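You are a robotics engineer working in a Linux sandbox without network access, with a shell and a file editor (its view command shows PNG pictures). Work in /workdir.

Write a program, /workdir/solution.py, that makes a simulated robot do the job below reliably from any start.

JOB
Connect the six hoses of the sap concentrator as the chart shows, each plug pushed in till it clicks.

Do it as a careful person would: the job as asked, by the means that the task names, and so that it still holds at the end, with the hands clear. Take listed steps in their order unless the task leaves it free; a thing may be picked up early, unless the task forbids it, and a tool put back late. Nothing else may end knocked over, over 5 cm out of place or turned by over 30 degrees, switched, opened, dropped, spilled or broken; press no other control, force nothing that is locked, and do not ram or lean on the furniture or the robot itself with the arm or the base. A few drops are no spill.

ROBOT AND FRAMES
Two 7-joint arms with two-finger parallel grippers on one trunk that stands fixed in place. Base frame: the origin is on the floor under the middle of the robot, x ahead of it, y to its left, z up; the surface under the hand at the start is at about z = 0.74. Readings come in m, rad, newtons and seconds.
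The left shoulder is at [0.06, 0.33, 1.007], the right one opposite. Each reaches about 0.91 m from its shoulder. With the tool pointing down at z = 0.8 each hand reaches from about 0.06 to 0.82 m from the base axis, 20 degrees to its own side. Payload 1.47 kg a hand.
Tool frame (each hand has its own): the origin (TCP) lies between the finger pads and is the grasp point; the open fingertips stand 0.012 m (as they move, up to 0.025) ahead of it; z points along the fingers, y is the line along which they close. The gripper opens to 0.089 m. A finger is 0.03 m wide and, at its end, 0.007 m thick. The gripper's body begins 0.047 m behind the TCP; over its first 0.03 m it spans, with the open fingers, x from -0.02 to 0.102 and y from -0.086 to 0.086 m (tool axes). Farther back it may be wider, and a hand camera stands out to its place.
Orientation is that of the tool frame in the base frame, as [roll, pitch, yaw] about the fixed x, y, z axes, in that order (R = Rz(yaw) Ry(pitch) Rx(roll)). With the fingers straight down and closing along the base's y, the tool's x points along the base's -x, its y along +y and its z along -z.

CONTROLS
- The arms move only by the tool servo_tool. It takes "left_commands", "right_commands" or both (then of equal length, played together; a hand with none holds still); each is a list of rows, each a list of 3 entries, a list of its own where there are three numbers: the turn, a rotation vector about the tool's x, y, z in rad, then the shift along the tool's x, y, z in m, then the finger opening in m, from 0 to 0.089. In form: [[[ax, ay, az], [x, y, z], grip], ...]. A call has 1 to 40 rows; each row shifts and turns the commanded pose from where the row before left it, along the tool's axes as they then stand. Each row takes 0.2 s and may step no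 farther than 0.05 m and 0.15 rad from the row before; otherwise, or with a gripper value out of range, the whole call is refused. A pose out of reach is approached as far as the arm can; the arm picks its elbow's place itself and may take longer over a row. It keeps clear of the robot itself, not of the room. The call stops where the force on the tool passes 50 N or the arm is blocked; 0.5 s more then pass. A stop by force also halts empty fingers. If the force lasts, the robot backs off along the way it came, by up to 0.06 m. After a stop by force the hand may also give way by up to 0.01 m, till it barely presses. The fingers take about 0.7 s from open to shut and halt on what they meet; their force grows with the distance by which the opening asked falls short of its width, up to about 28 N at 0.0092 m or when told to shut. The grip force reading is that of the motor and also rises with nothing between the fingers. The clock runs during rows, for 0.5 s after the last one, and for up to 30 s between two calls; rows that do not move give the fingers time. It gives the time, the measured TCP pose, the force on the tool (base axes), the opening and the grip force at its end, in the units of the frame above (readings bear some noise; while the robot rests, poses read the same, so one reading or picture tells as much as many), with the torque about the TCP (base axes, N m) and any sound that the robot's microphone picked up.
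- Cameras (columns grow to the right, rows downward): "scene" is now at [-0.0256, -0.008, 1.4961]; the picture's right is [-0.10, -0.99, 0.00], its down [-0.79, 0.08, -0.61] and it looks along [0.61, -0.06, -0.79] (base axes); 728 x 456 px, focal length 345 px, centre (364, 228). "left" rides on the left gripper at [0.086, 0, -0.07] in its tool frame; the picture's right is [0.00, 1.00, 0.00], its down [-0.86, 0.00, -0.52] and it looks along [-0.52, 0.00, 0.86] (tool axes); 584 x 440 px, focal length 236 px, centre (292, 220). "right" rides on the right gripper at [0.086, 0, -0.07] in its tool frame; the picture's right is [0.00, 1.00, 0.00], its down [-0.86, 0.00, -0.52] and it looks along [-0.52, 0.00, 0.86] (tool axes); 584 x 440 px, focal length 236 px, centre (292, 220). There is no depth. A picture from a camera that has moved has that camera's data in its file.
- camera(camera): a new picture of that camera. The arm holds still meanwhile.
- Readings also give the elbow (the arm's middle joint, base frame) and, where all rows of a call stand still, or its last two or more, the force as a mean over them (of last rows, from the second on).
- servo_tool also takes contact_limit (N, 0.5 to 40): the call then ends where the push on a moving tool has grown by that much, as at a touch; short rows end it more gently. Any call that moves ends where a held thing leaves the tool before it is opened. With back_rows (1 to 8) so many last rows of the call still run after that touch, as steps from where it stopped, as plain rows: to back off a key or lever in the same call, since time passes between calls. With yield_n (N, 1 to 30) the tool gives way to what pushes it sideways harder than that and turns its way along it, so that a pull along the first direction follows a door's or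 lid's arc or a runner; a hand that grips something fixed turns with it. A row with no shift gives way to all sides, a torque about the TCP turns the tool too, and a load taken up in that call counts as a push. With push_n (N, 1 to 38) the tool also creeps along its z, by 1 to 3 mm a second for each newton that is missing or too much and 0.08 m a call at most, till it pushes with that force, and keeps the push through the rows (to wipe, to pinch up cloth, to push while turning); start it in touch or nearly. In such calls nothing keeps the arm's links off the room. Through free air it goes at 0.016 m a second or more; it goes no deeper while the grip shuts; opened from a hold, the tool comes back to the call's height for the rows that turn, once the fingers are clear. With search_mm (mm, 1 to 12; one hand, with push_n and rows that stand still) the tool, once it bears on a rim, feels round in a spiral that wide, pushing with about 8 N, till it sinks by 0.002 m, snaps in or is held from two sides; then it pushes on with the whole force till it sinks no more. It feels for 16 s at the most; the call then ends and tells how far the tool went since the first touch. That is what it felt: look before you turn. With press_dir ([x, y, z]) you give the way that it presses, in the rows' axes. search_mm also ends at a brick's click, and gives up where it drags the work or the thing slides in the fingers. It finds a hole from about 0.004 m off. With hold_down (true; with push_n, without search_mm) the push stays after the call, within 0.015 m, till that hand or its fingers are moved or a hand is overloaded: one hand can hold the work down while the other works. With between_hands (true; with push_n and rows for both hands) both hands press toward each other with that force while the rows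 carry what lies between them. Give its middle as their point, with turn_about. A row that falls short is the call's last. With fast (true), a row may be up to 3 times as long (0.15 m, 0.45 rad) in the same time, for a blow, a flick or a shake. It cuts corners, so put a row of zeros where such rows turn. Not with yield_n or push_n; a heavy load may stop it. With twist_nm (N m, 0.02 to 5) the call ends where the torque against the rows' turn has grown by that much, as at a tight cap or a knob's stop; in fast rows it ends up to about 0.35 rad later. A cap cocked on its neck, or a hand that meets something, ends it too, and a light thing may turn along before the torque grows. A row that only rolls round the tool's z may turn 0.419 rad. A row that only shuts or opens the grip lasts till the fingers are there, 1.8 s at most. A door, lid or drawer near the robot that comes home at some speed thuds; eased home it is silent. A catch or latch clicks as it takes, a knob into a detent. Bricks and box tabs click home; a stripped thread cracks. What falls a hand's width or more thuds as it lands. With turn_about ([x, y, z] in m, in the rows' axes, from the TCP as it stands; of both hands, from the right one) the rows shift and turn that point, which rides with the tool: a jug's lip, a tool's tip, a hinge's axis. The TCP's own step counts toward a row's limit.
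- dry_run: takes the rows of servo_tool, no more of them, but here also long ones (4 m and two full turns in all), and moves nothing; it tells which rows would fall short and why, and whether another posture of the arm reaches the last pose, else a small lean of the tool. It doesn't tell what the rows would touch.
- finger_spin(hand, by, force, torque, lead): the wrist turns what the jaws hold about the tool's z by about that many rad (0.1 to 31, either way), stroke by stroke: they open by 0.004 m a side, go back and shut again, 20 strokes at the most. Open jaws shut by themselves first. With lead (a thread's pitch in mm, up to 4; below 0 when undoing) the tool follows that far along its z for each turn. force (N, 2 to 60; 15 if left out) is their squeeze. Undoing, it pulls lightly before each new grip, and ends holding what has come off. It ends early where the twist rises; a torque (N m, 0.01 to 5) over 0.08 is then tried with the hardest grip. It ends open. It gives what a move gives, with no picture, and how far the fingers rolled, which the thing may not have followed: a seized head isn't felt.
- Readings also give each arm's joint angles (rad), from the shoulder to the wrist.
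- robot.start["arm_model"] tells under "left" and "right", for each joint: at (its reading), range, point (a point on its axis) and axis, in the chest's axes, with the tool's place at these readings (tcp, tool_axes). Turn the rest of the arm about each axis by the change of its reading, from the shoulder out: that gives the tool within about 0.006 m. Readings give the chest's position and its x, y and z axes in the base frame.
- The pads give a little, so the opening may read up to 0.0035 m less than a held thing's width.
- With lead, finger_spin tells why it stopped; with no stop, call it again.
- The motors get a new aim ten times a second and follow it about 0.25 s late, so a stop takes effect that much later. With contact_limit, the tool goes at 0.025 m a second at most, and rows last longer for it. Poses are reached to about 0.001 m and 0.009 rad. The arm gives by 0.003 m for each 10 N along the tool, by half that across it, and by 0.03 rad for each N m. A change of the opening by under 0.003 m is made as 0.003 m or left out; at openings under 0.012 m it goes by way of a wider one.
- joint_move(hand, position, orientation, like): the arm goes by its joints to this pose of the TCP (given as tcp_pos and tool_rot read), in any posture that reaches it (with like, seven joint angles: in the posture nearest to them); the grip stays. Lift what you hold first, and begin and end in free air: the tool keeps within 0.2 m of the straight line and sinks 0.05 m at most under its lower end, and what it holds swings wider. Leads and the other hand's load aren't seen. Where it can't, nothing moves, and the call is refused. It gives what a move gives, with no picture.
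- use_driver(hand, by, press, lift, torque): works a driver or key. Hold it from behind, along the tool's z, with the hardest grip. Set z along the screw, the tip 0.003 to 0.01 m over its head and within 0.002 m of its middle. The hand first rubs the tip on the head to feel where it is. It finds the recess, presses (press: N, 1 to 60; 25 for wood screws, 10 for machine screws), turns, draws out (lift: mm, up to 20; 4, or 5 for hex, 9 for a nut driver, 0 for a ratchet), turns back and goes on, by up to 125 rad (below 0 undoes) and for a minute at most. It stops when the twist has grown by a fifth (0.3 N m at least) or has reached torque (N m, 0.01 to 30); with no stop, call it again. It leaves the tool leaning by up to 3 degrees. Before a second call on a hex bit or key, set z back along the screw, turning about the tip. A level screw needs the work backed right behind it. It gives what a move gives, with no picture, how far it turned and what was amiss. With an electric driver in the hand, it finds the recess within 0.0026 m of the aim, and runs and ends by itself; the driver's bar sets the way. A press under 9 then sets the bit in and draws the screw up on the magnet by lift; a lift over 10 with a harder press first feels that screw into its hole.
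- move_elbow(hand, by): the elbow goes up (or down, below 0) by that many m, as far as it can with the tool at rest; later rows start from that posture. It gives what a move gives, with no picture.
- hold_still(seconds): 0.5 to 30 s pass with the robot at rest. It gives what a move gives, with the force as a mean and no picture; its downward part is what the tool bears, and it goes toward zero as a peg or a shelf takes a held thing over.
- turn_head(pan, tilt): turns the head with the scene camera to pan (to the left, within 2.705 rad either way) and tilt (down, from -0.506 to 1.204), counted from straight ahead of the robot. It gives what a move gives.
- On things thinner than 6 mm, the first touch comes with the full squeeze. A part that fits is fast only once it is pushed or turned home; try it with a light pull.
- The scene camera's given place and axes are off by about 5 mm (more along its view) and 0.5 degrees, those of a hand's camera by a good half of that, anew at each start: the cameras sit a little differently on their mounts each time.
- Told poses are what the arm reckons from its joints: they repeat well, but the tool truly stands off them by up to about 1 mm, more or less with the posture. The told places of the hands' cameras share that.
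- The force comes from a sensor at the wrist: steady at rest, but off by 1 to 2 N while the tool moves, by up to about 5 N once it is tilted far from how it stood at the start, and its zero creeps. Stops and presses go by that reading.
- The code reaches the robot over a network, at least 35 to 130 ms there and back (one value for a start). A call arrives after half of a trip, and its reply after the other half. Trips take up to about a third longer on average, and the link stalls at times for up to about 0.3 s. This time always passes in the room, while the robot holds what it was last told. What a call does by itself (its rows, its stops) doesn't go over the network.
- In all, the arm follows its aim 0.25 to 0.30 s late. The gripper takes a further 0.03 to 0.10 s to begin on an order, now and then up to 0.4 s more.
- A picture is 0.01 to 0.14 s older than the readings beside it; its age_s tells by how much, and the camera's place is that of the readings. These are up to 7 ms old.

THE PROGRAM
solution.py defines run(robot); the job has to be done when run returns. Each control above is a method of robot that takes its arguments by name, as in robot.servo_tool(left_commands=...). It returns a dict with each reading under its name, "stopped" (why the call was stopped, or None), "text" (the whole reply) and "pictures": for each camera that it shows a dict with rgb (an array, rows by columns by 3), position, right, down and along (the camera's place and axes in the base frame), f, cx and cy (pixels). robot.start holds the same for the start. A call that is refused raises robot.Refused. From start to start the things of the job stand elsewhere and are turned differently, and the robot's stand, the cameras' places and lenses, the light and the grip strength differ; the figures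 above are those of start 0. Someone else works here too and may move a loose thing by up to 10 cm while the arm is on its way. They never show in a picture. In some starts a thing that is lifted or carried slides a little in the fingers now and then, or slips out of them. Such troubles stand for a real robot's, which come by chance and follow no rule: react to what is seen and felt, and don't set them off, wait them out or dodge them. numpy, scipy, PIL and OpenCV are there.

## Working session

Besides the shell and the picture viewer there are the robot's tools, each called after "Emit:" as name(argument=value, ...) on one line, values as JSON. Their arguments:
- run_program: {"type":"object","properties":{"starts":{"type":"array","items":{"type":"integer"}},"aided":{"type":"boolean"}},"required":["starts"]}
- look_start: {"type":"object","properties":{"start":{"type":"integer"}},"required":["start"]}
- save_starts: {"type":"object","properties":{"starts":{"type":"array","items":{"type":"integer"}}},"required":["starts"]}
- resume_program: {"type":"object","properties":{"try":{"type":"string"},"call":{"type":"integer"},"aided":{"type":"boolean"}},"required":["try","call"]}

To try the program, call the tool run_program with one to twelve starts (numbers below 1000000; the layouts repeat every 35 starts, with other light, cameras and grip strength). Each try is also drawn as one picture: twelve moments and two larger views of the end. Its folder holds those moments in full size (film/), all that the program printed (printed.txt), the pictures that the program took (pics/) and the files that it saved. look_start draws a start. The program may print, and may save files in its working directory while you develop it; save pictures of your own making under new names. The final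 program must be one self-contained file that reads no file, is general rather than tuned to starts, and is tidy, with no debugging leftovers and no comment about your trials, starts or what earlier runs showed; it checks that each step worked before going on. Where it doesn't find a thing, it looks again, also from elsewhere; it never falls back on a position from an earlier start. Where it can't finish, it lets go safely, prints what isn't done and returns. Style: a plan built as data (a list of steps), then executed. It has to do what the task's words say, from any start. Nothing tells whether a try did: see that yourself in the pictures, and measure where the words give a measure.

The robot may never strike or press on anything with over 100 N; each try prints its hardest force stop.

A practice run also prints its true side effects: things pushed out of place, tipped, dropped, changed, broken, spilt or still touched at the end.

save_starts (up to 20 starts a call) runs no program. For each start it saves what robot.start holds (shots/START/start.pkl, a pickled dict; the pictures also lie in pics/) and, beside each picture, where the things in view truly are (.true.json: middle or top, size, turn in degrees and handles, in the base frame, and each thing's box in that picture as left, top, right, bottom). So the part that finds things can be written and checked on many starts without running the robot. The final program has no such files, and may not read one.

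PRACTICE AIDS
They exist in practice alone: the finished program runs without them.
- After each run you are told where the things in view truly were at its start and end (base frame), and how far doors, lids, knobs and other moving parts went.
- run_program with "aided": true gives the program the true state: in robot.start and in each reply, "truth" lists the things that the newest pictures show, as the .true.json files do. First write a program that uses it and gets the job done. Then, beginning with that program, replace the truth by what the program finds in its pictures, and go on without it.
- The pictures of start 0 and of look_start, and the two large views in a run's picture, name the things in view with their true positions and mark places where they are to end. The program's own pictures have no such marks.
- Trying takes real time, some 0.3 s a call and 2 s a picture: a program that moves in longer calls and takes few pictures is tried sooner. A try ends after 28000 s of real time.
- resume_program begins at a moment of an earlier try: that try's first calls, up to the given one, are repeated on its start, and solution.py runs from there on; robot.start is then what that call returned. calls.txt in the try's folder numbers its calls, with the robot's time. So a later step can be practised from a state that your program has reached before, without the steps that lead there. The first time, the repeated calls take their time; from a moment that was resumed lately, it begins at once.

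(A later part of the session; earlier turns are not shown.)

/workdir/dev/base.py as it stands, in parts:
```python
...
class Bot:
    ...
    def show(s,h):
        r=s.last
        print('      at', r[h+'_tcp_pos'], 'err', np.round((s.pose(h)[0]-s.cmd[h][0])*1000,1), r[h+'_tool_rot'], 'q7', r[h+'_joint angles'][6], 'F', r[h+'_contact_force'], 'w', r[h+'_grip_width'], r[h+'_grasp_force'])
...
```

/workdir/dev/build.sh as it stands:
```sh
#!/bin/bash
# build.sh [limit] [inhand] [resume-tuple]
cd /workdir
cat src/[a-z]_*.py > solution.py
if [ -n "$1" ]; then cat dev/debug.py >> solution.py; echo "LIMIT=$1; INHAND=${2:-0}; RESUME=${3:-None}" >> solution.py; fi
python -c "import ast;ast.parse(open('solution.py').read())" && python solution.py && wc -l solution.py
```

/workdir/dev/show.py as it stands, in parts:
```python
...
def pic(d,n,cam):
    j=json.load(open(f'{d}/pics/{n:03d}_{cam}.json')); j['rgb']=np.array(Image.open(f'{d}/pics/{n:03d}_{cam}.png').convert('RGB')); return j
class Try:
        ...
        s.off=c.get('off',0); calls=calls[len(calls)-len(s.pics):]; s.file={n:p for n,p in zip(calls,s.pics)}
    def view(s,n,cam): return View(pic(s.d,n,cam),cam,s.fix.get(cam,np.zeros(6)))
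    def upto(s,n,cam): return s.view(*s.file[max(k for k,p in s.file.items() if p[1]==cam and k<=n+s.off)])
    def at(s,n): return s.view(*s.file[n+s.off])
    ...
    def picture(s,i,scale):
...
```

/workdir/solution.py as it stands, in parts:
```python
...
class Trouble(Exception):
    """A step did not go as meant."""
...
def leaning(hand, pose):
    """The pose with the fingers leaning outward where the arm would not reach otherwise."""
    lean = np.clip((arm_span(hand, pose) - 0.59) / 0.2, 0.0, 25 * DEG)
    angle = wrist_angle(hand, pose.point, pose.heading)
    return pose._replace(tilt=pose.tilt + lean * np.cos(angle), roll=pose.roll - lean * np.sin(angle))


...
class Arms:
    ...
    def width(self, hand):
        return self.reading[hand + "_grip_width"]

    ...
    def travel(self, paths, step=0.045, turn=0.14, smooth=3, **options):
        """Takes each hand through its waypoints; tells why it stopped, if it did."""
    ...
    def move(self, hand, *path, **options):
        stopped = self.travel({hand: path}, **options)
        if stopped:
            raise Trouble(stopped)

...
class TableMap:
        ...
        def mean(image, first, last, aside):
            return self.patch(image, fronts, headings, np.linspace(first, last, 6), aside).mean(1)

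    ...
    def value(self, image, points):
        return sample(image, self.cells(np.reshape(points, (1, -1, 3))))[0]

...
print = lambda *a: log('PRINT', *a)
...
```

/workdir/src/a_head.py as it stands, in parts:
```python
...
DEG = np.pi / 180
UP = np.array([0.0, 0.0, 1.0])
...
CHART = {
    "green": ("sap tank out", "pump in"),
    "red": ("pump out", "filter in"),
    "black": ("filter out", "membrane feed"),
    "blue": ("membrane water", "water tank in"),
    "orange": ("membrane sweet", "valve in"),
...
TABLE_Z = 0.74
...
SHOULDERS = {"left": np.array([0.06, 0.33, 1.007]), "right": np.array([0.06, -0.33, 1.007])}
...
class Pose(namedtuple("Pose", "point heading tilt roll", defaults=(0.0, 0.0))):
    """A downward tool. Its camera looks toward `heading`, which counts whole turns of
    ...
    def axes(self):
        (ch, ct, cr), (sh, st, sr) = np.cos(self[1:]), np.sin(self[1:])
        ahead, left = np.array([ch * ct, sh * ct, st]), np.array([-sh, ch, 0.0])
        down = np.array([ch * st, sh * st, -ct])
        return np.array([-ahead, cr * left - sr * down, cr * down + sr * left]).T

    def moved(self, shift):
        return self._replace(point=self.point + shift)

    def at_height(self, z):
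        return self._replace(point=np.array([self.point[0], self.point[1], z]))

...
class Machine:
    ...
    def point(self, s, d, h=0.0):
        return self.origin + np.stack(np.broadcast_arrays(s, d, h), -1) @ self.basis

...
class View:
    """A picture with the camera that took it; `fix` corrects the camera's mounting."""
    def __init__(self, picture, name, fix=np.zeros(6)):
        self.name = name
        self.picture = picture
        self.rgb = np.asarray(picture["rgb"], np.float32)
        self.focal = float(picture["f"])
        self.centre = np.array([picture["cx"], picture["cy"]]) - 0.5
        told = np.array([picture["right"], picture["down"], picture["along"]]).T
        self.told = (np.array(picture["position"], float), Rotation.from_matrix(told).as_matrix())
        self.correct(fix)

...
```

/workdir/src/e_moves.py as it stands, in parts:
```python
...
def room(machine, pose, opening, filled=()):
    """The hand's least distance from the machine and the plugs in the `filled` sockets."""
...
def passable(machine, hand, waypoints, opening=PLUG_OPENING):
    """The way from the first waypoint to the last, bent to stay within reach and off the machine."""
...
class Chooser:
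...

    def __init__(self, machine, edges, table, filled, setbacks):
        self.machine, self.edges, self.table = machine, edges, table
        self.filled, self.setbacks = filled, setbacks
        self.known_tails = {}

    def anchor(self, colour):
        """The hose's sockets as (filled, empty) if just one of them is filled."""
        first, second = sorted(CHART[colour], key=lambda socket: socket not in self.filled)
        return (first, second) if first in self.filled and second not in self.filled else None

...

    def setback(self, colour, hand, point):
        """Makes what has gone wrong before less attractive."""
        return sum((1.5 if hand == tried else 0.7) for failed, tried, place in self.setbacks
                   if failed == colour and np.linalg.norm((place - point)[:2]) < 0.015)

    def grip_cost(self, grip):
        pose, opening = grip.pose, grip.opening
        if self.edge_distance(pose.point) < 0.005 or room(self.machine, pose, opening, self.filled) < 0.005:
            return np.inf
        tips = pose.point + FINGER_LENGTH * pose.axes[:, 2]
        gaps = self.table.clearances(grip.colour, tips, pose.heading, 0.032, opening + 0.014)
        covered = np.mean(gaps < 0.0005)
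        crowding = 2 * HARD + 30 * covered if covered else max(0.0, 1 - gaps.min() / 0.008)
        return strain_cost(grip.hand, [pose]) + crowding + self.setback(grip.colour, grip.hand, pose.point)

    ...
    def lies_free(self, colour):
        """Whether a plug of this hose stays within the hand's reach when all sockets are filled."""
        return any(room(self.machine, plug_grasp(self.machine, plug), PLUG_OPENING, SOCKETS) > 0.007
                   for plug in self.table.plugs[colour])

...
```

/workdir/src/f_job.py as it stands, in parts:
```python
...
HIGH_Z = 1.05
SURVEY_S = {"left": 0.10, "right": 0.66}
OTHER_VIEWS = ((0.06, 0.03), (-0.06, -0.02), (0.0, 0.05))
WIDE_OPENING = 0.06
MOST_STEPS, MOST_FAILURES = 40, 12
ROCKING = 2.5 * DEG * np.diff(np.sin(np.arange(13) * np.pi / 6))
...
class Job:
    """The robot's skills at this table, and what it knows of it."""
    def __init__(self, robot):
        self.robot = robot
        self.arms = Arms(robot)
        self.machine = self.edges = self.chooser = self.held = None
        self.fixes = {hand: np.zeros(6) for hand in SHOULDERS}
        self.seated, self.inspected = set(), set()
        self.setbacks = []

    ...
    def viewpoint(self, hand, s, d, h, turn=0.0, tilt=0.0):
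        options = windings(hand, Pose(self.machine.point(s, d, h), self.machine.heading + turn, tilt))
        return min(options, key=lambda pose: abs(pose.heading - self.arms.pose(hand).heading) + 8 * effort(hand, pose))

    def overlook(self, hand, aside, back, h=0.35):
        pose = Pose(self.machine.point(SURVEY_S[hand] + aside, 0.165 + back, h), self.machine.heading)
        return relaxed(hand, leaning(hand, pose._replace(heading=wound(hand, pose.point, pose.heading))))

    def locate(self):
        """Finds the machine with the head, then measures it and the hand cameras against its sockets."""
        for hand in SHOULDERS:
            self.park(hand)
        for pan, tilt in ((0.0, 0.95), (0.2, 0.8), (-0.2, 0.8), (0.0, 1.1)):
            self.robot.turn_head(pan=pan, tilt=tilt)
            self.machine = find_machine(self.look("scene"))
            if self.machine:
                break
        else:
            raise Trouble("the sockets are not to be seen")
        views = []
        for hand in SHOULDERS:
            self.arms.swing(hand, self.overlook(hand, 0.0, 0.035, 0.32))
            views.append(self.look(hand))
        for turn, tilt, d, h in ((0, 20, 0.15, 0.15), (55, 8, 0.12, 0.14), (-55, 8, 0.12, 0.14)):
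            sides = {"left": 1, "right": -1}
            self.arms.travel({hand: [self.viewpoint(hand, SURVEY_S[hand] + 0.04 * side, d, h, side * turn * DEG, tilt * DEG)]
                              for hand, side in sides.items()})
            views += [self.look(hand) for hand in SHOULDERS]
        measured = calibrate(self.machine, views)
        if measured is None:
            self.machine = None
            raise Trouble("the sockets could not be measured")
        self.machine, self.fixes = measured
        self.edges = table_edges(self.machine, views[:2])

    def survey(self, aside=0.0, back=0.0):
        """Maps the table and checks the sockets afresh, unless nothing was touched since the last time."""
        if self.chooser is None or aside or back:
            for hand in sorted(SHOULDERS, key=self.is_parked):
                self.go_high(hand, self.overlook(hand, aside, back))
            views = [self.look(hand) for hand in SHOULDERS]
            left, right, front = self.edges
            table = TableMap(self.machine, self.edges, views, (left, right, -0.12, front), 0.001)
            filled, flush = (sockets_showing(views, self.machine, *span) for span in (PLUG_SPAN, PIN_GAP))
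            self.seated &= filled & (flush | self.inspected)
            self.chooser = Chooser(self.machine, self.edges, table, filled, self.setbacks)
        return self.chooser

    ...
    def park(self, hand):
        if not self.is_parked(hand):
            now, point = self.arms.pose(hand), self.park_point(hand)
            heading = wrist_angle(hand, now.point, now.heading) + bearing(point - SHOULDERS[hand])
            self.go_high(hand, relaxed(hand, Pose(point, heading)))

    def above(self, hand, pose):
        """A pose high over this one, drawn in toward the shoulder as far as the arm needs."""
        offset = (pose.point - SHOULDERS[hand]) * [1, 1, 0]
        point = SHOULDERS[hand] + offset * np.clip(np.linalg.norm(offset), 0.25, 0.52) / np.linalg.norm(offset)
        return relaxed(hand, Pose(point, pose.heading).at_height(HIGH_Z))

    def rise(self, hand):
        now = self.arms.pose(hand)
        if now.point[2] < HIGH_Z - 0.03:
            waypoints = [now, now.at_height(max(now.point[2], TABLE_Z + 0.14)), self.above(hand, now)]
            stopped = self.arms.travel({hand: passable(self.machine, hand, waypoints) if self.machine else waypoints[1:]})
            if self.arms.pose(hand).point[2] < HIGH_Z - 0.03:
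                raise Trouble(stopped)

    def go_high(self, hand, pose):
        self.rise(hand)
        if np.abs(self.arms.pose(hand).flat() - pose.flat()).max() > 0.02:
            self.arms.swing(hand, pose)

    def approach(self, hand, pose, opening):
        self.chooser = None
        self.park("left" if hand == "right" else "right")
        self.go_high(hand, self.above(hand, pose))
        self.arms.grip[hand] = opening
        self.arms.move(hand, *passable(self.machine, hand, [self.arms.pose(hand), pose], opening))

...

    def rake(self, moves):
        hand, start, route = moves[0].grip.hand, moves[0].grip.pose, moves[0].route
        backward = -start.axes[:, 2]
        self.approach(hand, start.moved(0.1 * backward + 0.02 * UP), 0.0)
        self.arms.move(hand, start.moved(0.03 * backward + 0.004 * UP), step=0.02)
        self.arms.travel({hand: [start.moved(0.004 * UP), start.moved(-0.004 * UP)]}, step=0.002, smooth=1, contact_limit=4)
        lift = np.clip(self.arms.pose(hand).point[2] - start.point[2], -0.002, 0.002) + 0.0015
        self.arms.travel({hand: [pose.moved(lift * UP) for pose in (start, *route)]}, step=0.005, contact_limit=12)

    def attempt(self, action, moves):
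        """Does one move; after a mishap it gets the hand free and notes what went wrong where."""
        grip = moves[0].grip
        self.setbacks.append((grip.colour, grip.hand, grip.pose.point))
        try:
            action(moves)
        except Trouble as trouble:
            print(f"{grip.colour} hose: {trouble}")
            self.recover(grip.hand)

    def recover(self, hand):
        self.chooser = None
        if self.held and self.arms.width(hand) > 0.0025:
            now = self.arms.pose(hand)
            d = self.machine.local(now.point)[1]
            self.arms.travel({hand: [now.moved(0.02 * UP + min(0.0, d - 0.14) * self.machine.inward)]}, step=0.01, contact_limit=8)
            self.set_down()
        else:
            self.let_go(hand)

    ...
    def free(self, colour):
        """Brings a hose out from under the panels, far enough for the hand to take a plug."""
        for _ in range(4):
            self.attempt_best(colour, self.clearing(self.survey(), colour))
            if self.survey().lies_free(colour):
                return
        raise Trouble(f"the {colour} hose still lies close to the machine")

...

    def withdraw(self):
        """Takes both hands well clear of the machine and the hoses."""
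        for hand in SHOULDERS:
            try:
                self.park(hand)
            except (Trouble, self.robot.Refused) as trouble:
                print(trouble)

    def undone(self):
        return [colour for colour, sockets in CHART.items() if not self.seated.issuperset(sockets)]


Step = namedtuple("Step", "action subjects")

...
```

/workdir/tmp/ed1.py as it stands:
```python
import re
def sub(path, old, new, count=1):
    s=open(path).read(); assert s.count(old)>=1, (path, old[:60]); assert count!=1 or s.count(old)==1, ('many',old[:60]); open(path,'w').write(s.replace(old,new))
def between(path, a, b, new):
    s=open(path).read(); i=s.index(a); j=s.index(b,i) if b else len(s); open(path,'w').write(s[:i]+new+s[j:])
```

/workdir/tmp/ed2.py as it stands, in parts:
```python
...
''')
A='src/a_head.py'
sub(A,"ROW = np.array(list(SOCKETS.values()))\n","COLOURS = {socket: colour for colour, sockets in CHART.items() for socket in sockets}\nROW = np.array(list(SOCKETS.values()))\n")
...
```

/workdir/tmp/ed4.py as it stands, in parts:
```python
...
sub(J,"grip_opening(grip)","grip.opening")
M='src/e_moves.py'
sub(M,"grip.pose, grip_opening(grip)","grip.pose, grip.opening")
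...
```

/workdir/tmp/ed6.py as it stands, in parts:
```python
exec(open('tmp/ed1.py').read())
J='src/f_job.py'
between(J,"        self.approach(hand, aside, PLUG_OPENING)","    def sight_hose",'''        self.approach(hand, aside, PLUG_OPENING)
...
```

View /workdir/tmp/m0.png

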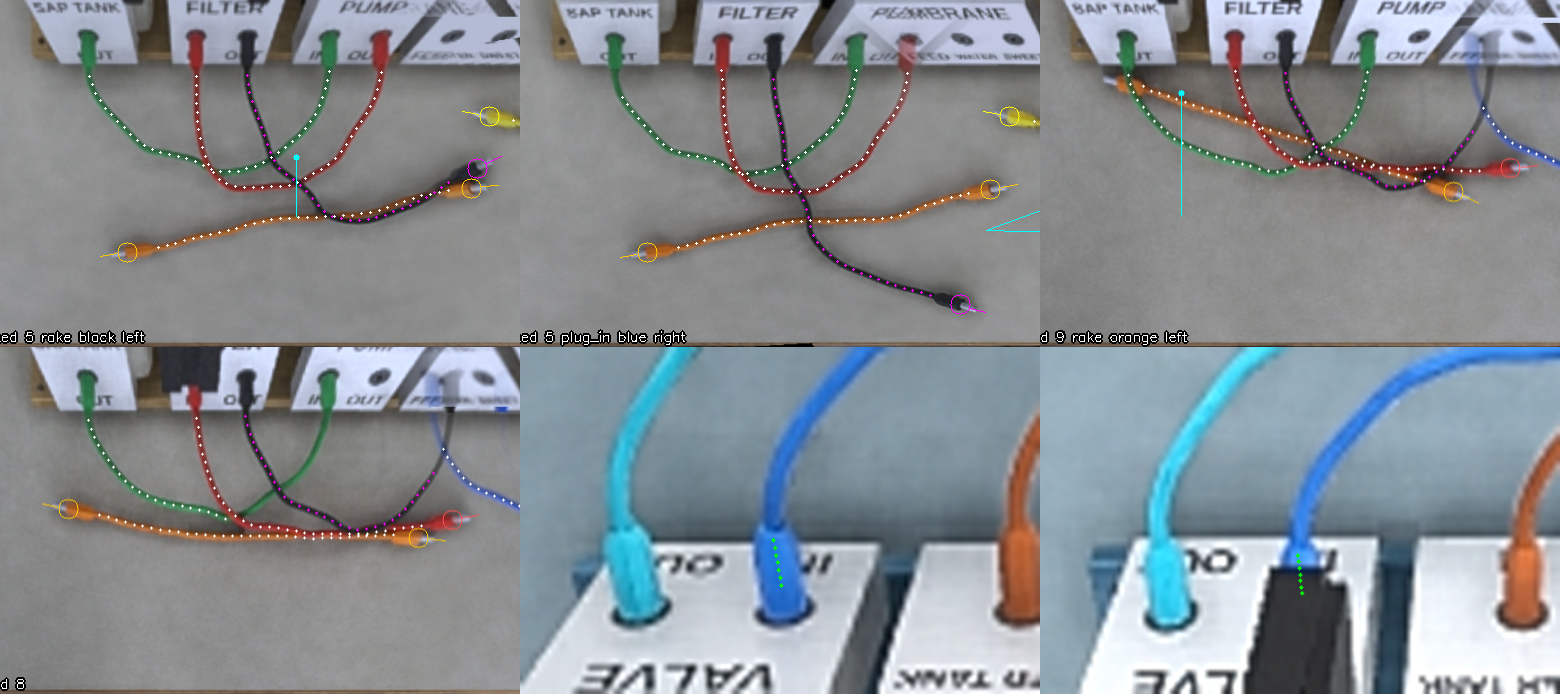

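```bash
cd /workdir && cat > tmp/ed7.py <<'E'
exec(open('tmp/ed1.py').read())
J='src/f_job.py'
sub(J,"OTHER_VIEWS = ((0.06, 0.03), (-0.06, -0.02), (0.0, 0.05))","OTHER_VIEWS = (-0.03, 0.06, -0.06, 0.03)")
sub(J,"MOST_STEPS, MOST_FAILURES = 40, 12","MOST_STEPS, MOST_FAILURES = 60, 12")
sub(J,'''    def overlook(self, hand, aside, back, h=0.35):
        pose = Pose(self.machine.point(SURVEY_S[hand] + aside, 0.165 + back, h), self.machine.heading)''','''    def overlook(self, hand, aside, d=0.165, h=0.35):
        pose = Pose(self.machine.point(SURVEY_S[hand] + aside, d, h), self.machine.heading)''')
sub(J,"def locate(self):","def locate(self, aside):")
sub(J,"self.overlook(hand, 0.0, 0.035, 0.32)","self.overlook(hand, aside, 0.2, 0.32)")
between(J,'''        for turn, tilt, d, h in ((0, 20''',"            views += [self.look",'''        for turn, tilt, d, h in ((0, 20, 0.15, 0.15), (55, 8, 0.12, 0.14), (-55, 8, 0.12, 0.14)):
            self.arms.travel({
                hand: [self.viewpoint(hand, SURVEY_S[hand] + aside + 0.04 * side, d, h, side * turn * DEG, tilt * DEG)]
                for hand, side in (("left", 1), ("right", -1))})
''')
sub(J,"def survey(self, aside=0.0, back=0.0):","def survey(self, aside=0.0):")
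sub(J,"is None or aside or back:","is None or aside:")
sub(J,"self.overlook(hand, aside, back))","self.overlook(hand, aside))")
between(J,"    def rise(self, hand):","    def go_high",'''    def slip_out(self, hand):
        """Rises from among the hoses, giving slack to any that clings to the fingers."""
        for limit in (6, 6, 10, 25):
            clear = leaning(hand, self.arms.pose(hand).at_height(TABLE_Z + 0.18))
            self.arms.travel({hand: [clear]}, step=0.02, contact_limit=limit)
            if not self.arms.reading["stopped"]:
                return
            slack = self.arms.pose(hand).moved(0.015 * self.machine.inward)
            if room(self.machine, slack, self.arms.width(hand), self.seated) > 0.003:
                self.arms.travel({hand: [slack]}, step=0.005, contact_limit=15)

    def rise(self, hand):
        if self.machine and self.arms.pose(hand).point[2] < TABLE_Z + 0.06:
            self.slip_out(hand)
        now = self.arms.pose(hand)
        if now.point[2] < HIGH_Z - 0.03:
            route = [now.at_height(max(now.point[2], TABLE_Z + 0.14)), self.above(hand, now)]
            stopped = self.arms.travel({hand: passable(self.machine, hand, [now, *route]) if self.machine else route})
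            if self.arms.pose(hand).point[2] < HIGH_Z - 0.03:
                raise Trouble(stopped)

''')
between(J,"    def rake(self, moves):","    def recover",'''    def rake(self, moves):
        """Draws shut fingers over the table, then steps back so that no hose stays taut round them."""
        hand, start = moves[0].grip.hand, moves[0].grip.pose
        backward = -start.axes[:, 2]
        self.approach(hand, start.moved(0.1 * backward + 0.02 * UP), 0.0)
        self.arms.move(hand, start.moved(0.03 * backward + 0.004 * UP), step=0.02, contact_limit=7)
        self.arms.travel({hand: [start.moved(0.004 * UP), start.moved(-0.004 * UP)]},
                         step=0.002, smooth=1, contact_limit=4)
        lift = np.clip(self.arms.pose(hand).point[2] - start.point[2], -0.002, 0.002) + 0.0015
        route = [pose.moved(lift * UP) for pose in (start, *moves[0].route)]
        self.arms.travel({hand: route}, step=0.005, contact_limit=8)
        slack = self.arms.pose(hand).point + 0.03 * self.machine.inward
        self.arms.move(hand, min(route, key=lambda pose: np.linalg.norm(pose.point - slack)).moved(0.005 * UP), step=0.006)

    def attempt(self, action, moves):
        """Does one move and notes where it was tried; after a mishap it gets the hand free."""
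        grip = moves[0].grip
        self.tried.append(grip)
        try:
            action(moves)
        except Trouble as trouble:
            print(f"{grip.colour} hose: {trouble}")
            self.recover(grip.hand)

''')
sub(J,"self.setbacks","self.tried",2)
between(J,"    def withdraw(self):","    def undone",'''    def look_again(self, aside):
        """Empties the hands and takes a new look from another place."""
        if self.held:
            self.recover(self.held.grip.hand)
        if self.machine is None:
            self.locate(aside)
        self.survey(aside)

    def withdraw(self, hand):
        """Takes a hand, empty, well clear of the machine and the hoses."""
        if self.held and self.held.grip.hand == hand:
            self.recover(hand)
        self.park(hand)

''')
between(J,'Step = namedtuple',None,'''# ---------------------------------------------------------------- the plan

Step = namedtuple("Step", "action subject")


def make_plan(job, failed):
    """The steps that are still to do, as the table lies now; those that have failed come last."""
    chooser = job.survey()
    order = chooser.order([colour for colour, sockets in CHART.items() if not chooser.filled.issuperset(sockets)])
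    plan = [Step(job.seat, socket) for socket in sorted(chooser.filled - job.seated)]
    plan += [Step(job.free, colour) for colour in order if not (chooser.anchor(colour) or chooser.lies_free(colour))]
    plan += [Step(job.connect, colour) for colour in order]
    return sorted(plan, key=failed.count)


def execute(job, plan):
    """Does the steps in order. Each one moves hoses, so the rest of the plan is renewed after it."""
    failed = []
    for _ in range(MOST_STEPS):
        step, *plan = plan
        try:
            step.action(step.subject)
            plan = make_plan(job, failed)
        except Exception as trouble:
            print(f"{step.action.__name__}: {trouble}")
            failed.append(step)
            plan.insert(0, Step(job.look_again, OTHER_VIEWS[len(failed) % len(OTHER_VIEWS)]))
        if not plan or len(failed) == MOST_FAILURES:
            return


def run(robot):
    job = Job(robot)
    execute(job, [Step(job.locate, 0.0), *(Step(job.connect, colour) for colour in CHART)])
    for hand in SHOULDERS:
        try:
            job.withdraw(hand)
        except (Trouble, robot.Refused) as trouble:
            print(f"The {hand} hand is not clear: {trouble}")
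    print("Not connected: " + ", ".join(job.undone()) if job.undone() else "All six hoses are connected.")
''')
M='src/e_moves.py'
sub(M,"table, filled, setbacks):","table, filled, tried):")
sub(M,"self.filled, self.setbacks = filled, setbacks","self.filled, self.tried = filled, tried")
between(M,"    def setback(self","    def grip_cost",'''    def repeat_cost(self, colour, hand, point):
        """Makes a place less attractive where a move has been tried and the hose still lies."""
        return sum((1.5 if hand == grip.hand else 0.7) for grip in self.tried
                   if grip.colour == colour and np.linalg.norm((grip.pose.point - point)[:2]) < 0.015)

''')
sub(M,"self.setback(","self.repeat_cost(",2)
A='src/a_head.py'
sub(A,"        self.picture = picture\n        self.rgb = np.asarray(picture[\"rgb\"], np.float32)\n","        self.rgb = np.asarray(picture[\"rgb\"], np.float32)\n        self.table_colour = self.rgb.mean((0, 1)) + 1\n")
sub('dev/show.py',"def view(s,n,cam): return View(pic(s.d,n,cam),cam,s.fix.get(cam,np.zeros(6)))","def view(s,n,cam):\n        p=pic(s.d,n,cam); v=View(p,cam,s.fix.get(cam,np.zeros(6))); v.picture=p; return v")
E
python tmp/ed7.py && dev/build.sh && cat > dev/lint.py <<'E'
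import ast,re,builtins
s=open('/workdir/solution.py').read(); t=ast.parse(s)
for i,l in enumerate(s.split('\n'),1):
    if len(l)>120: print('long',i,len(l),l.strip()[:70])
for m in re.finditer(r'\n\n\n\n',s): print('blank',s[:m.start()].count('\n'))
loads={n.id for n in ast.walk(t) if isinstance(n,ast.Name) and isinstance(n.ctx,ast.Load)}|{n.attr for n in ast.walk(t) if isinstance(n,ast.Attribute) and isinstance(n.ctx,ast.Load)}
defs={n.name for n in ast.walk(t) if isinstance(n,(ast.FunctionDef,ast.ClassDef))}|{n.id for n in ast.walk(t) if isinstance(n,ast.Name) and isinstance(n.ctx,ast.Store)}|{n.attr for n in ast.walk(t) if isinstance(n,ast.Attribute) and isinstance(n.ctx,ast.Store)}|{(a.asname or a.name) for n in ast.walk(t) if isinstance(n,(ast.Import,ast.ImportFrom)) for a in n.names}
print('unused',defs-loads)
args={a.arg for n in ast.walk(t) if isinstance(n,ast.arguments) for a in n.args+[x for x in (n.vararg,n.kwarg) if x]}|{n.name for n in ast.walk(t) if isinstance(n,ast.ExceptHandler)}
print('undefined',{n.id for n in ast.walk(t) if isinstance(n,ast.Name)}-defs-args-set(dir(builtins)))
print('self attr',{n.attr for n in ast.walk(t) if isinstance(n,ast.Attribute) and isinstance(n.value,ast.Name) and n.value.id in('self','job','chooser')}-defs)
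for f in ast.walk(t):
    if isinstance(f,ast.FunctionDef):
        L={n.id for n in ast.walk(f) if isinstance(n,ast.Name) and isinstance(n.ctx,ast.Load)}; S={n.id for n in ast.walk(f) if isinstance(n,ast.Name) and isinstance(n.ctx,ast.Store)}|{a.arg for a in f.args.args}
        if S-L-{'_'}: print(f.name,S-L-{'_'})
E
python dev/lint.py
```

```text
1560 solution.py
long 922 124 return self.usable(colour, [(standing(self.machine, Pose(point, headin
long 1060 121 plug = Plug(colour, point + (length + PLUG_LENGTH) * along(heading) + 
long 1263 122 aside = max(sides, key=lambda pose: min(0.02, room(self.machine, pose,
long 1441 123 self.arms.move(hand, min(route, key=lambda pose: np.linalg.norm(pose.p
long 1458 131 self.arms.travel({hand: [now.moved(0.02 * UP + min(0.0, d - 0.14) * se
unused {'_', '__init__'}
undefined set()
self attr {'_replace'}
park_point {'self'}
above {'self'}
```

```bash
cd /workdir && python dev/lint.py; cat dev/build.sh; cat tmp/ed1.py | head -30; wc -l src/*.py
```

```text
long 922 124 return self.usable(colour, [(standing(self.machine, Pose(point, headin
long 1060 121 plug = Plug(colour, point + (length + PLUG_LENGTH) * along(heading) + 
long 1263 122 aside = max(sides, key=lambda pose: min(0.02, room(self.machine, pose,
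long 1441 123 self.arms.move(hand, min(route, key=lambda pose: np.linalg.norm(pose.p
long 1458 131 self.arms.travel({hand: [now.moved(0.02 * UP + min(0.0, d - 0.14) * se
unused {'__init__', '_'}
undefined set()
self attr {'_replace'}
park_point {'self'}
above {'self'}
#!/bin/bash
# build.sh [limit] [inhand] [resume-tuple]
cd /workdir
cat src/[a-z]_*.py > solution.py
if [ -n "$1" ]; then cat dev/debug.py >> solution.py; echo "LIMIT=$1; INHAND=${2:-0}; RESUME=${3:-None}" >> solution.py; fi
python -c "import ast;ast.parse(open('solution.py').read())" && python solution.py && wc -l solution.py
import re
def sub(path, old, new, count=1):
    s=open(path).read(); assert s.count(old)>=1, (path, old[:60]); assert count!=1 or s.count(old)==1, ('many',old[:60]); open(path,'w').write(s.replace(old,new))
def between(path, a, b, new):
    s=open(path).read(); i=s.index(a); j=s.index(b,i) if b else len(s); open(path,'w').write(s[:i]+new+s[j:])
  145 src/a_head.py
  181 src/b_motion.py
  101 src/c_machine.py
  306 src/d_hoses.py
  373 src/e_moves.py
  454 src/f_job.py
 1560 total
```

```bash
cd /workdir && cat src/a_head.py src/b_motion.py src/c_machine.py
```

```text
"""Connects the six hoses of the sap concentrator as its chart shows."""
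import itertools
from collections import namedtuple
from functools import partial

import cv2
import numpy as np
from scipy import ndimage, optimize
from scipy.spatial.transform import Rotation

DEG = np.pi / 180
UP = np.array([0.0, 0.0, 1.0])

# Sockets by their distance from the leftmost one, along the row of panels.
SOCKETS = {
    "sap tank out": 0.0, "filter in": 0.105, "filter out": 0.155,
    "pump in": 0.235, "pump out": 0.285, "membrane feed": 0.355,
    "membrane water": 0.405, "membrane sweet": 0.455, "sweet tank in": 0.543,
    "water tank in": 0.645, "valve in": 0.728, "valve out": 0.778,
}
CHART = {
    "green": ("sap tank out", "pump in"),
    "red": ("pump out", "filter in"),
    "black": ("filter out", "membrane feed"),
    "blue": ("membrane water", "water tank in"),
    "orange": ("membrane sweet", "valve in"),
    "yellow": ("valve out", "sweet tank in"),
}
COLOURS = {socket: colour for colour, sockets in CHART.items() for socket in sockets}
ROW = np.array(list(SOCKETS.values()))

TABLE_Z = 0.74
MACHINE_ENDS = (-0.082, 0.84)
SOCKET_HEIGHT = 0.0555
RING_RADIUS = 0.0095
PIN_LENGTH, BODY_LENGTH, PLUG_LENGTH, BODY_RADIUS = 0.017, 0.024, 0.030, 0.007
# A plug's radius along its axis, from the front of its body: the pin lies ahead, a taper behind.
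PIN_SHAPE = np.array([(0.0, 0.0037), (0.0135, 0.0037), (0.016, 0.0023), (PIN_LENGTH, 0.0005)])
BODY_SHAPE = np.array([(0.0, 0.0073), (-BODY_LENGTH, 0.0073), (-PLUG_LENGTH, 0.004)])
HOSE_LENGTH, HOSE_RADIUS = 0.335, 0.0035
# Hue, its leeway and saturation, all measured against the table's own colour.
TINTS = {"red": (1 * DEG, 16 * DEG, 1.4), "orange": (27 * DEG, 16 * DEG, 1.2), "yellow": (57 * DEG, 19 * DEG, 1.1),
         "green": (142 * DEG, 30 * DEG, 0.9), "blue": (-136 * DEG, 30 * DEG, 1.3)}
SHOULDERS = {"left": np.array([0.06, 0.33, 1.007]), "right": np.array([0.06, -0.33, 1.007])}
OPEN = 0.089


# ---------------------------------------------------------------- geometry

def wrap(angle):
    return (angle + np.pi) % (2 * np.pi) - np.pi


def along(heading):
    return np.array([np.cos(heading), np.sin(heading), 0.0])


def bearing(vector):
    return float(np.arctan2(vector[1], vector[0]))


def grid(*ranges):
    """Every combination of the values, as one flat array for each range."""
    return [part.ravel() for part in np.meshgrid(*ranges)]


class Pose(namedtuple("Pose", "point heading tilt roll", defaults=(0.0, 0.0))):
    """A downward tool. Its camera looks toward `heading`, which counts whole turns of
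    the wrist; `tilt` leans the fingers that way and `roll` leans them to the left."""

    @property
    def axes(self):
        (ch, ct, cr), (sh, st, sr) = np.cos(self[1:]), np.sin(self[1:])
        ahead, left = np.array([ch * ct, sh * ct, st]), np.array([-sh, ch, 0.0])
        down = np.array([ch * st, sh * st, -ct])
        return np.array([-ahead, cr * left - sr * down, cr * down + sr * left]).T

    def moved(self, shift):
        return self._replace(point=self.point + shift)

    def at_height(self, z):
        return self._replace(point=np.array([self.point[0], self.point[1], z]))

    def flat(self):
        return np.array([*self.point, self.heading, self.tilt, self.roll])


class Machine:
    """The row of panels: s runs along it to the right, d away from it, h above the table."""

    def __init__(self, x, y, heading, table=TABLE_Z):
        self.origin = np.array([x, y, table])
        self.heading = heading
        self.inward = along(heading)
        self.right = along(heading - np.pi / 2)
        self.basis = np.array([self.right, -self.inward, UP])

    def point(self, s, d, h=0.0):
        return self.origin + np.stack(np.broadcast_arrays(s, d, h), -1) @ self.basis

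    def local(self, point):
        return (np.asarray(point) - self.origin) @ self.basis.T

    def socket(self, name):
        return self.point(SOCKETS[name], 0.0, SOCKET_HEIGHT)


class View:
    """A picture with the camera that took it; `fix` corrects the camera's mounting."""

    def __init__(self, picture, name, fix=np.zeros(6)):
        self.name = name
        self.rgb = np.asarray(picture["rgb"], np.float32)
        self.table_colour = self.rgb.mean((0, 1)) + 1
        self.focal = float(picture["f"])
        self.centre = np.array([picture["cx"], picture["cy"]]) - 0.5
        told = np.array([picture["right"], picture["down"], picture["along"]]).T
        self.told = (np.array(picture["position"], float), Rotation.from_matrix(told).as_matrix())
        self.correct(fix)

    def correct(self, fix):
        position, axes = self.told
        self.position = position + axes @ fix[:3]
        self.axes = axes @ Rotation.from_rotvec(fix[3:]).as_matrix()

    def project(self, points):
        seen = (np.asarray(points) - self.position) @ self.axes
        return self.centre + self.focal * seen[..., :2] / np.maximum(seen[..., 2:], 1e-3)

    def onto(self, pixels, point, normal):
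        """Where the rays through these pixels meet a plane."""
        flat = (np.asarray(pixels) - self.centre) / self.focal
        rays = np.concatenate([flat, np.ones_like(flat[..., :1])], -1) @ self.axes.T
        return self.position + rays * (((point - self.position) @ normal) / (rays @ normal))[..., None]

    def inside(self, pixels, margin=1):
        size = np.array(self.rgb.shape[1::-1])
        return np.all((pixels >= margin) & (pixels <= size - 1 - margin), -1)


def sample(image, pixels):
    """Bilinear values of an image at an array of rows of pixels."""
    return cv2.remap(image, pixels.astype(np.float32), None, cv2.INTER_LINEAR,
                     borderMode=cv2.BORDER_REPLICATE)


# ---------------------------------------------------------------- motion

WRIST_RANGE, ELBOW_HELP = 175 * DEG, 36 * DEG


class Trouble(Exception):
    """A step did not go as meant."""


def wrist_angle(hand, point, heading):
    """How far the wrist is wound: its joint allows nearly 0 to one whole turn."""
    return heading - bearing(point - SHOULDERS[hand])


def wound(hand, point, heading, near=np.pi):
    """The heading, give or take whole turns, that winds the wrist nearest to `near`."""
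    return heading + 2 * np.pi * round((near - wrist_angle(hand, point, heading)) / (2 * np.pi))


def windings(hand, pose):
    """The pose with each winding of the wrist that the elbow can help it into."""
    heading = wound(hand, pose.point, pose.heading)
    headings = [heading + turn for turn in (0.0, -2 * np.pi, 2 * np.pi)]
    return [pose._replace(heading=heading) for heading in headings
            if abs(wrist_angle(hand, pose.point, heading) - np.pi) < WRIST_RANGE + ELBOW_HELP]


def relaxed(hand, pose):
    """The pose turned just so far that the wrist is clear of its stops."""
    angle = wrist_angle(hand, pose.point, pose.heading)
    return pose._replace(heading=pose.heading - angle + np.clip(angle, 10 * DEG, 350 * DEG))


def arm_span(hand, pose):
    """The distance from the shoulder to the wrist."""
    x, y, z = pose.point - 0.247 * pose.axes[:, 2] - SHOULDERS[hand]
    return float(np.hypot(np.hypot(x, y) - 0.076, z))


def effort(hand, pose):
    """0 for a pose well within the arm's range, 1 at its limit."""
    span = arm_span(hand, pose)
    strain = abs(wrist_angle(hand, pose.point, pose.heading) - np.pi) - WRIST_RANGE
    across = -np.sign(SHOULDERS[hand][1]) * bearing(pose.point - SHOULDERS[hand])
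    leeway = ELBOW_HELP * np.interp(span, [0.43, 0.57, 0.64], [1.0, 0.65, 0.25])
    return max(0.0, (span - 0.52) / 0.12, (0.22 - span) / 0.1, strain / leeway, (across - 45 * DEG) / (35 * DEG))


def leaning(hand, pose):
    """The pose with the fingers leaning outward where the arm would not reach otherwise."""
    lean = np.clip((arm_span(hand, pose) - 0.59) / 0.2, 0.0, 25 * DEG)
    angle = wrist_angle(hand, pose.point, pose.heading)
    return pose._replace(tilt=pose.tilt + lean * np.cos(angle), roll=pose.roll - lean * np.sin(angle))


def posture(hand, pose):
    """Joint angles near this pose with the whole arm in one upright plane."""
    upper, fore = 0.298, 0.351
    offset = pose.point - SHOULDERS[hand]
    out, up = np.hypot(*offset[:2]) - 0.076, offset[2] + 0.247
    bend = np.arccos(np.clip((out ** 2 + up ** 2 - upper ** 2 - fore ** 2) / (2 * upper * fore), -1, 1))
    shoulder = np.arctan2(out, up) - np.arctan2(fore * np.sin(bend), upper + fore * np.cos(bend)) - 10 * DEG
    elbow = bend + 23 * DEG
    side = np.sign(SHOULDERS[hand][1])
    wrist = np.clip(wrist_angle(hand, pose.point, pose.heading) - np.pi, -3.0, 3.0)
    return [float(angle) for angle in
            (-side * bearing(offset), shoulder, 0, elbow, 0, np.pi - shoulder - elbow, side * wrist)]


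def rows_between(poses, grip):
    rows = []
    for before, after in zip(poses, poses[1:]):
        axes = before.axes
        turn = Rotation.from_matrix(axes.T @ after.axes).as_rotvec()
        rows.append([turn.tolist(), (axes.T @ (after.point - before.point)).tolist(), float(grip)])
    return rows


def interpolate(waypoints, step, turn, smooth=1):
    """Poses along the waypoints, at most `step` and `turn` apart, each the mean of `smooth` in a row."""
    flat = np.array([pose.flat() for pose in waypoints])
    change = np.diff(flat, axis=0)
    length = np.maximum(np.linalg.norm(change[:, :3], axis=1) / step,
                        np.abs(change[:, 3:]).sum(1) / turn) + 1e-6
    marks = np.concatenate([[0.0], np.cumsum(length)])
    where = np.pad(np.linspace(0.0, marks[-1], int(np.ceil(marks[-1])) + 1), smooth - 1, mode="edge")
    dense = [np.convolve(np.interp(where, marks, column), np.ones(smooth) / smooth, "valid") for column in flat.T]
    return [Pose(row[:3], *row[3:]) for row in np.transpose(dense)]


def mismatch(pose, other):
    """The distance and the angle between two poses."""
    difference = np.abs(pose.flat() - other.flat())
    return np.linalg.norm(difference[:3]), difference[3:].max()


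class Arms:
    """Moves the hands and keeps their latest readings."""

    def __init__(self, robot):
        self.robot = robot
        self.reading = robot.start
        self.grip = {hand: min(OPEN, self.width(hand)) for hand in SHOULDERS}

    def pose(self, hand):
        point = np.array(self.reading[hand + "_tcp_pos"])
        axes = Rotation.from_euler("xyz", self.reading[hand + "_tool_rot"]).as_matrix()
        heading, pitch, roll = Rotation.from_matrix(axes * [-1.0, 1.0, -1.0]).as_euler("ZYX")
        joint = self.reading[hand + "_joint angles"][6]
        near = np.pi + (joint if hand == "left" else -joint)
        return Pose(point, wound(hand, point, heading, near), -pitch, roll)

    def width(self, hand):
        return self.reading[hand + "_grip_width"]

    def force(self, hand):
        return np.array(self.reading.get(hand + "_mean force", self.reading[hand + "_contact_force"]))

    def servo(self, rows, **options):
        self.reading = self.robot.servo_tool(
            **{hand + "_commands": part for hand, part in rows.items()}, **options)
        return self.reading["stopped"]

    def still(self, hand, count):
        return [[[0.0] * 3, [0.0] * 3, float(self.grip[hand])] for _ in range(count)]

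    def set_grip(self, hand, opening):
        self.grip[hand] = opening
        self.servo({hand: self.still(hand, 2)})

    def travel(self, paths, step=0.045, turn=0.14, smooth=3, **options):
        """Takes each hand through its waypoints; tells why it stopped, if it did."""
        rows = {hand: rows_between(interpolate([self.pose(hand), *path], step, turn, smooth), self.grip[hand])
                for hand, path in paths.items()}
        count = max(map(len, rows.values()))
        for hand, part in rows.items():
            part += self.still(hand, count - len(part))
        for first in range(0, count, 40):
            stopped = self.servo({hand: part[first:first + 40] for hand, part in rows.items()}, **options)
            if stopped:
                return stopped
        for hand, path in paths.items():
            distance, angle = mismatch(self.pose(hand), path[-1])
            if distance > 0.012 or angle > 0.08:
                return f"the {hand} hand fell short"
        return None

    def move(self, hand, *path, **options):
        stopped = self.travel({hand: path}, **options)
        if stopped:
            raise Trouble(stopped)

    def move_exactly(self, hand, pose, **options):
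        self.move(hand, pose, **options)
        for _ in range(2):
            distance, angle = mismatch(self.pose(hand), pose)
            if distance + 0.03 * angle > 0.0007:
                self.move(hand, pose, smooth=1)

    def can_follow(self, hand, *path):
        poses = interpolate([self.pose(hand), *path], 0.12, 0.5)
        try:
            reply = self.robot.dry_run(**{hand + "_commands": rows_between(poses, self.grip[hand])})
        except self.robot.Refused:
            return False
        return not any("fall short" in key for key in reply)

    def swing(self, hand, pose):
        """Goes to a pose high over the table by the joints, which also sets the elbow upright."""
        for _ in range(3):
            try:
                self.reading = self.robot.joint_move(
                    hand=hand, position=pose.point.tolist(), like=posture(hand, pose),
                    orientation=Rotation.from_matrix(pose.axes).as_euler("xyz").tolist())
            except self.robot.Refused:
                continue
            if self.reading["stopped"]:
                raise Trouble(self.reading["stopped"])
            return
        self.move(hand, pose)

# ---------------------------------------------------------------- finding the machine

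def find_machine(view):
    """The machine's place, to about a centimetre, from the pattern of its dark sockets."""
    light = cv2.GaussianBlur(np.log(view.rgb.mean(2) + 8), (0, 0), 1.0)
    radius = 0.0174 * view.focal
    around = [ndimage.shift(light, (0.8 * radius * np.sin(a), radius * np.cos(a)), order=1, mode="nearest")
              for a in np.arange(12) * 30 * DEG]
    depth = np.sort(around, 0)[1] - light
    rows, columns = np.nonzero((depth == cv2.dilate(depth, np.ones((5, 5)))) & (depth > 0.25))
    spots = view.onto(np.c_[columns, rows], UP * (TABLE_Z + SOCKET_HEIGHT), UP)[:, :2]
    near = (spots[:, 0] > 0.3) & (spots[:, 0] < 1.0) & (np.abs(spots[:, 1]) < 1.0)
    spots, weight = spots[near], depth[rows, columns][near]
    best = (0.0, None, None)
    for first, second in itertools.permutations(spots, 2):
        span = np.linalg.norm(second - first)
        if span < 0.15 or (first - second)[1] < 0.7 * span:
            continue
        for a, b in zip(*np.nonzero(np.abs(ROW - ROW[:, None] - span) < 0.012)):
            guess = first + np.outer((ROW - ROW[a]) / (ROW[b] - ROW[a]), second - first)
            gaps = np.linalg.norm(guess[:, None] - spots, axis=2)
            match, gap = gaps.argmin(1), gaps.min(1)
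            score = (weight[match] * np.exp(-(gap / 0.006) ** 2)).sum()
            if score > best[0]:
                best = (score, match, gap < 0.008)
    _, match, good = best
    if match is None or good.sum() < 7:
        return None
    start, run = np.linalg.lstsq(np.c_[np.ones(12), ROW][good], spots[match[good]], rcond=None)[0]
    right = run / np.linalg.norm(run)
    return Machine(*(start + ROW.mean() * (run - right)), bearing(right) + np.pi / 2)


def find_ring(view, machine, s, search):
    """The pixel at the middle of the socket expected at s, if its ring shows whole."""
    offset = machine.point(s, 0.0, SOCKET_HEIGHT) - view.position
    distance = np.linalg.norm(offset)
    if distance > 0.45 or offset @ machine.inward < 0.4 * distance:
        return None

    def face(across, up):
        return view.project(machine.point(s + across, 0.0, SOCKET_HEIGHT + up))

    grey = view.rgb.mean(2)
    cell = 0.0005
    small, large = (np.arange(-n, n + 1) * cell for n in (28, 28 + int(search / cell)))
    disc = (np.hypot(*np.meshgrid(small, small)) > RING_RADIUS + 0.0005).astype(np.float32)
    match = cv2.matchTemplate(sample(grey, face(*np.meshgrid(large, large))), disc, cv2.TM_CCOEFF_NORMED)
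    _, quality, _, place = cv2.minMaxLoc(match)
    if quality < 0.6:
        return None
    middle = large[np.array(place) + 28]
    angles = np.arange(24) * 15 * DEG
    spokes = np.c_[np.cos(angles), np.sin(angles)]
    radii = np.linspace(RING_RADIUS - 0.0035, RING_RADIUS + 0.0045, 33)
    for _ in range(2):
        pixels = face(*(middle[:, None, None] + spokes.T[:, :, None] * radii))
        if not view.inside(pixels).all():
            return None
        profile = sample(grey, pixels)
        ring, panel = np.median(profile[:, :4]), np.median(profile[:, -4:])
        if panel < 1.3 * ring or profile[:, -1].min() < (ring + panel) / 2:
            return None
        dark = np.clip((panel - profile) / (panel - ring) * 1.5 - 0.25, 0, 1)
        edge = radii[0] + (dark.sum(1) - 0.5) * (radii[1] - radii[0])
        circle = np.c_[spokes, np.ones(24)]
        fit = np.linalg.lstsq(circle, edge, rcond=None)[0]
        middle = middle + fit[:2]
    if np.std(edge - circle @ fit) > 0.0006 or abs(fit[2] - RING_RADIUS) > 0.001 + 0.08 * search:
        return None
    return face(*middle)


def calibrate(machine, views):
    """The machine's exact place and each hand camera's mounting, from the sockets seen."""
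    hands = list(SHOULDERS)
    guess = np.array([*machine.origin[:2], machine.heading, TABLE_Z, *np.zeros(12)])
    spread = np.array([0.02, 0.02, 0.05, 0.001, *[0.0025, 0.0025, 0.004, 0.004, 0.004, 0.004] * 2])

    def apply(values):
        for view in views:
            view.correct(values[4:].reshape(2, 6)[hands.index(view.name)])
        return Machine(*values[:4])

    def misfit(scaled, seen):
        model = apply(guess + scaled * spread)
        errors = [(view.project(model.point(s, 0.0, SOCKET_HEIGHT)) - pixel) / 0.4 for view, s, pixel in seen]
        return np.concatenate([*errors, scaled])

    scaled = np.zeros(16)
    for search in (0.026, 0.012, 0.005):
        seen = [(view, s, find_ring(view, machine, s, search)) for view in views for s in ROW]
        seen = [sight for sight in seen if sight[2] is not None]
        scaled = optimize.least_squares(misfit, scaled, args=(seen,), loss="soft_l1", f_scale=2.0).x
        machine = apply(guess + scaled * spread)
    counts = [sum(view.name == hand for view, _, _ in seen) for hand in hands]
    if min(counts) < 6 or np.median(np.abs(misfit(scaled, seen))) > 2.0:
        return None
    return machine, dict(zip(hands, (scaled * spread)[4:].reshape(2, 6)))
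```

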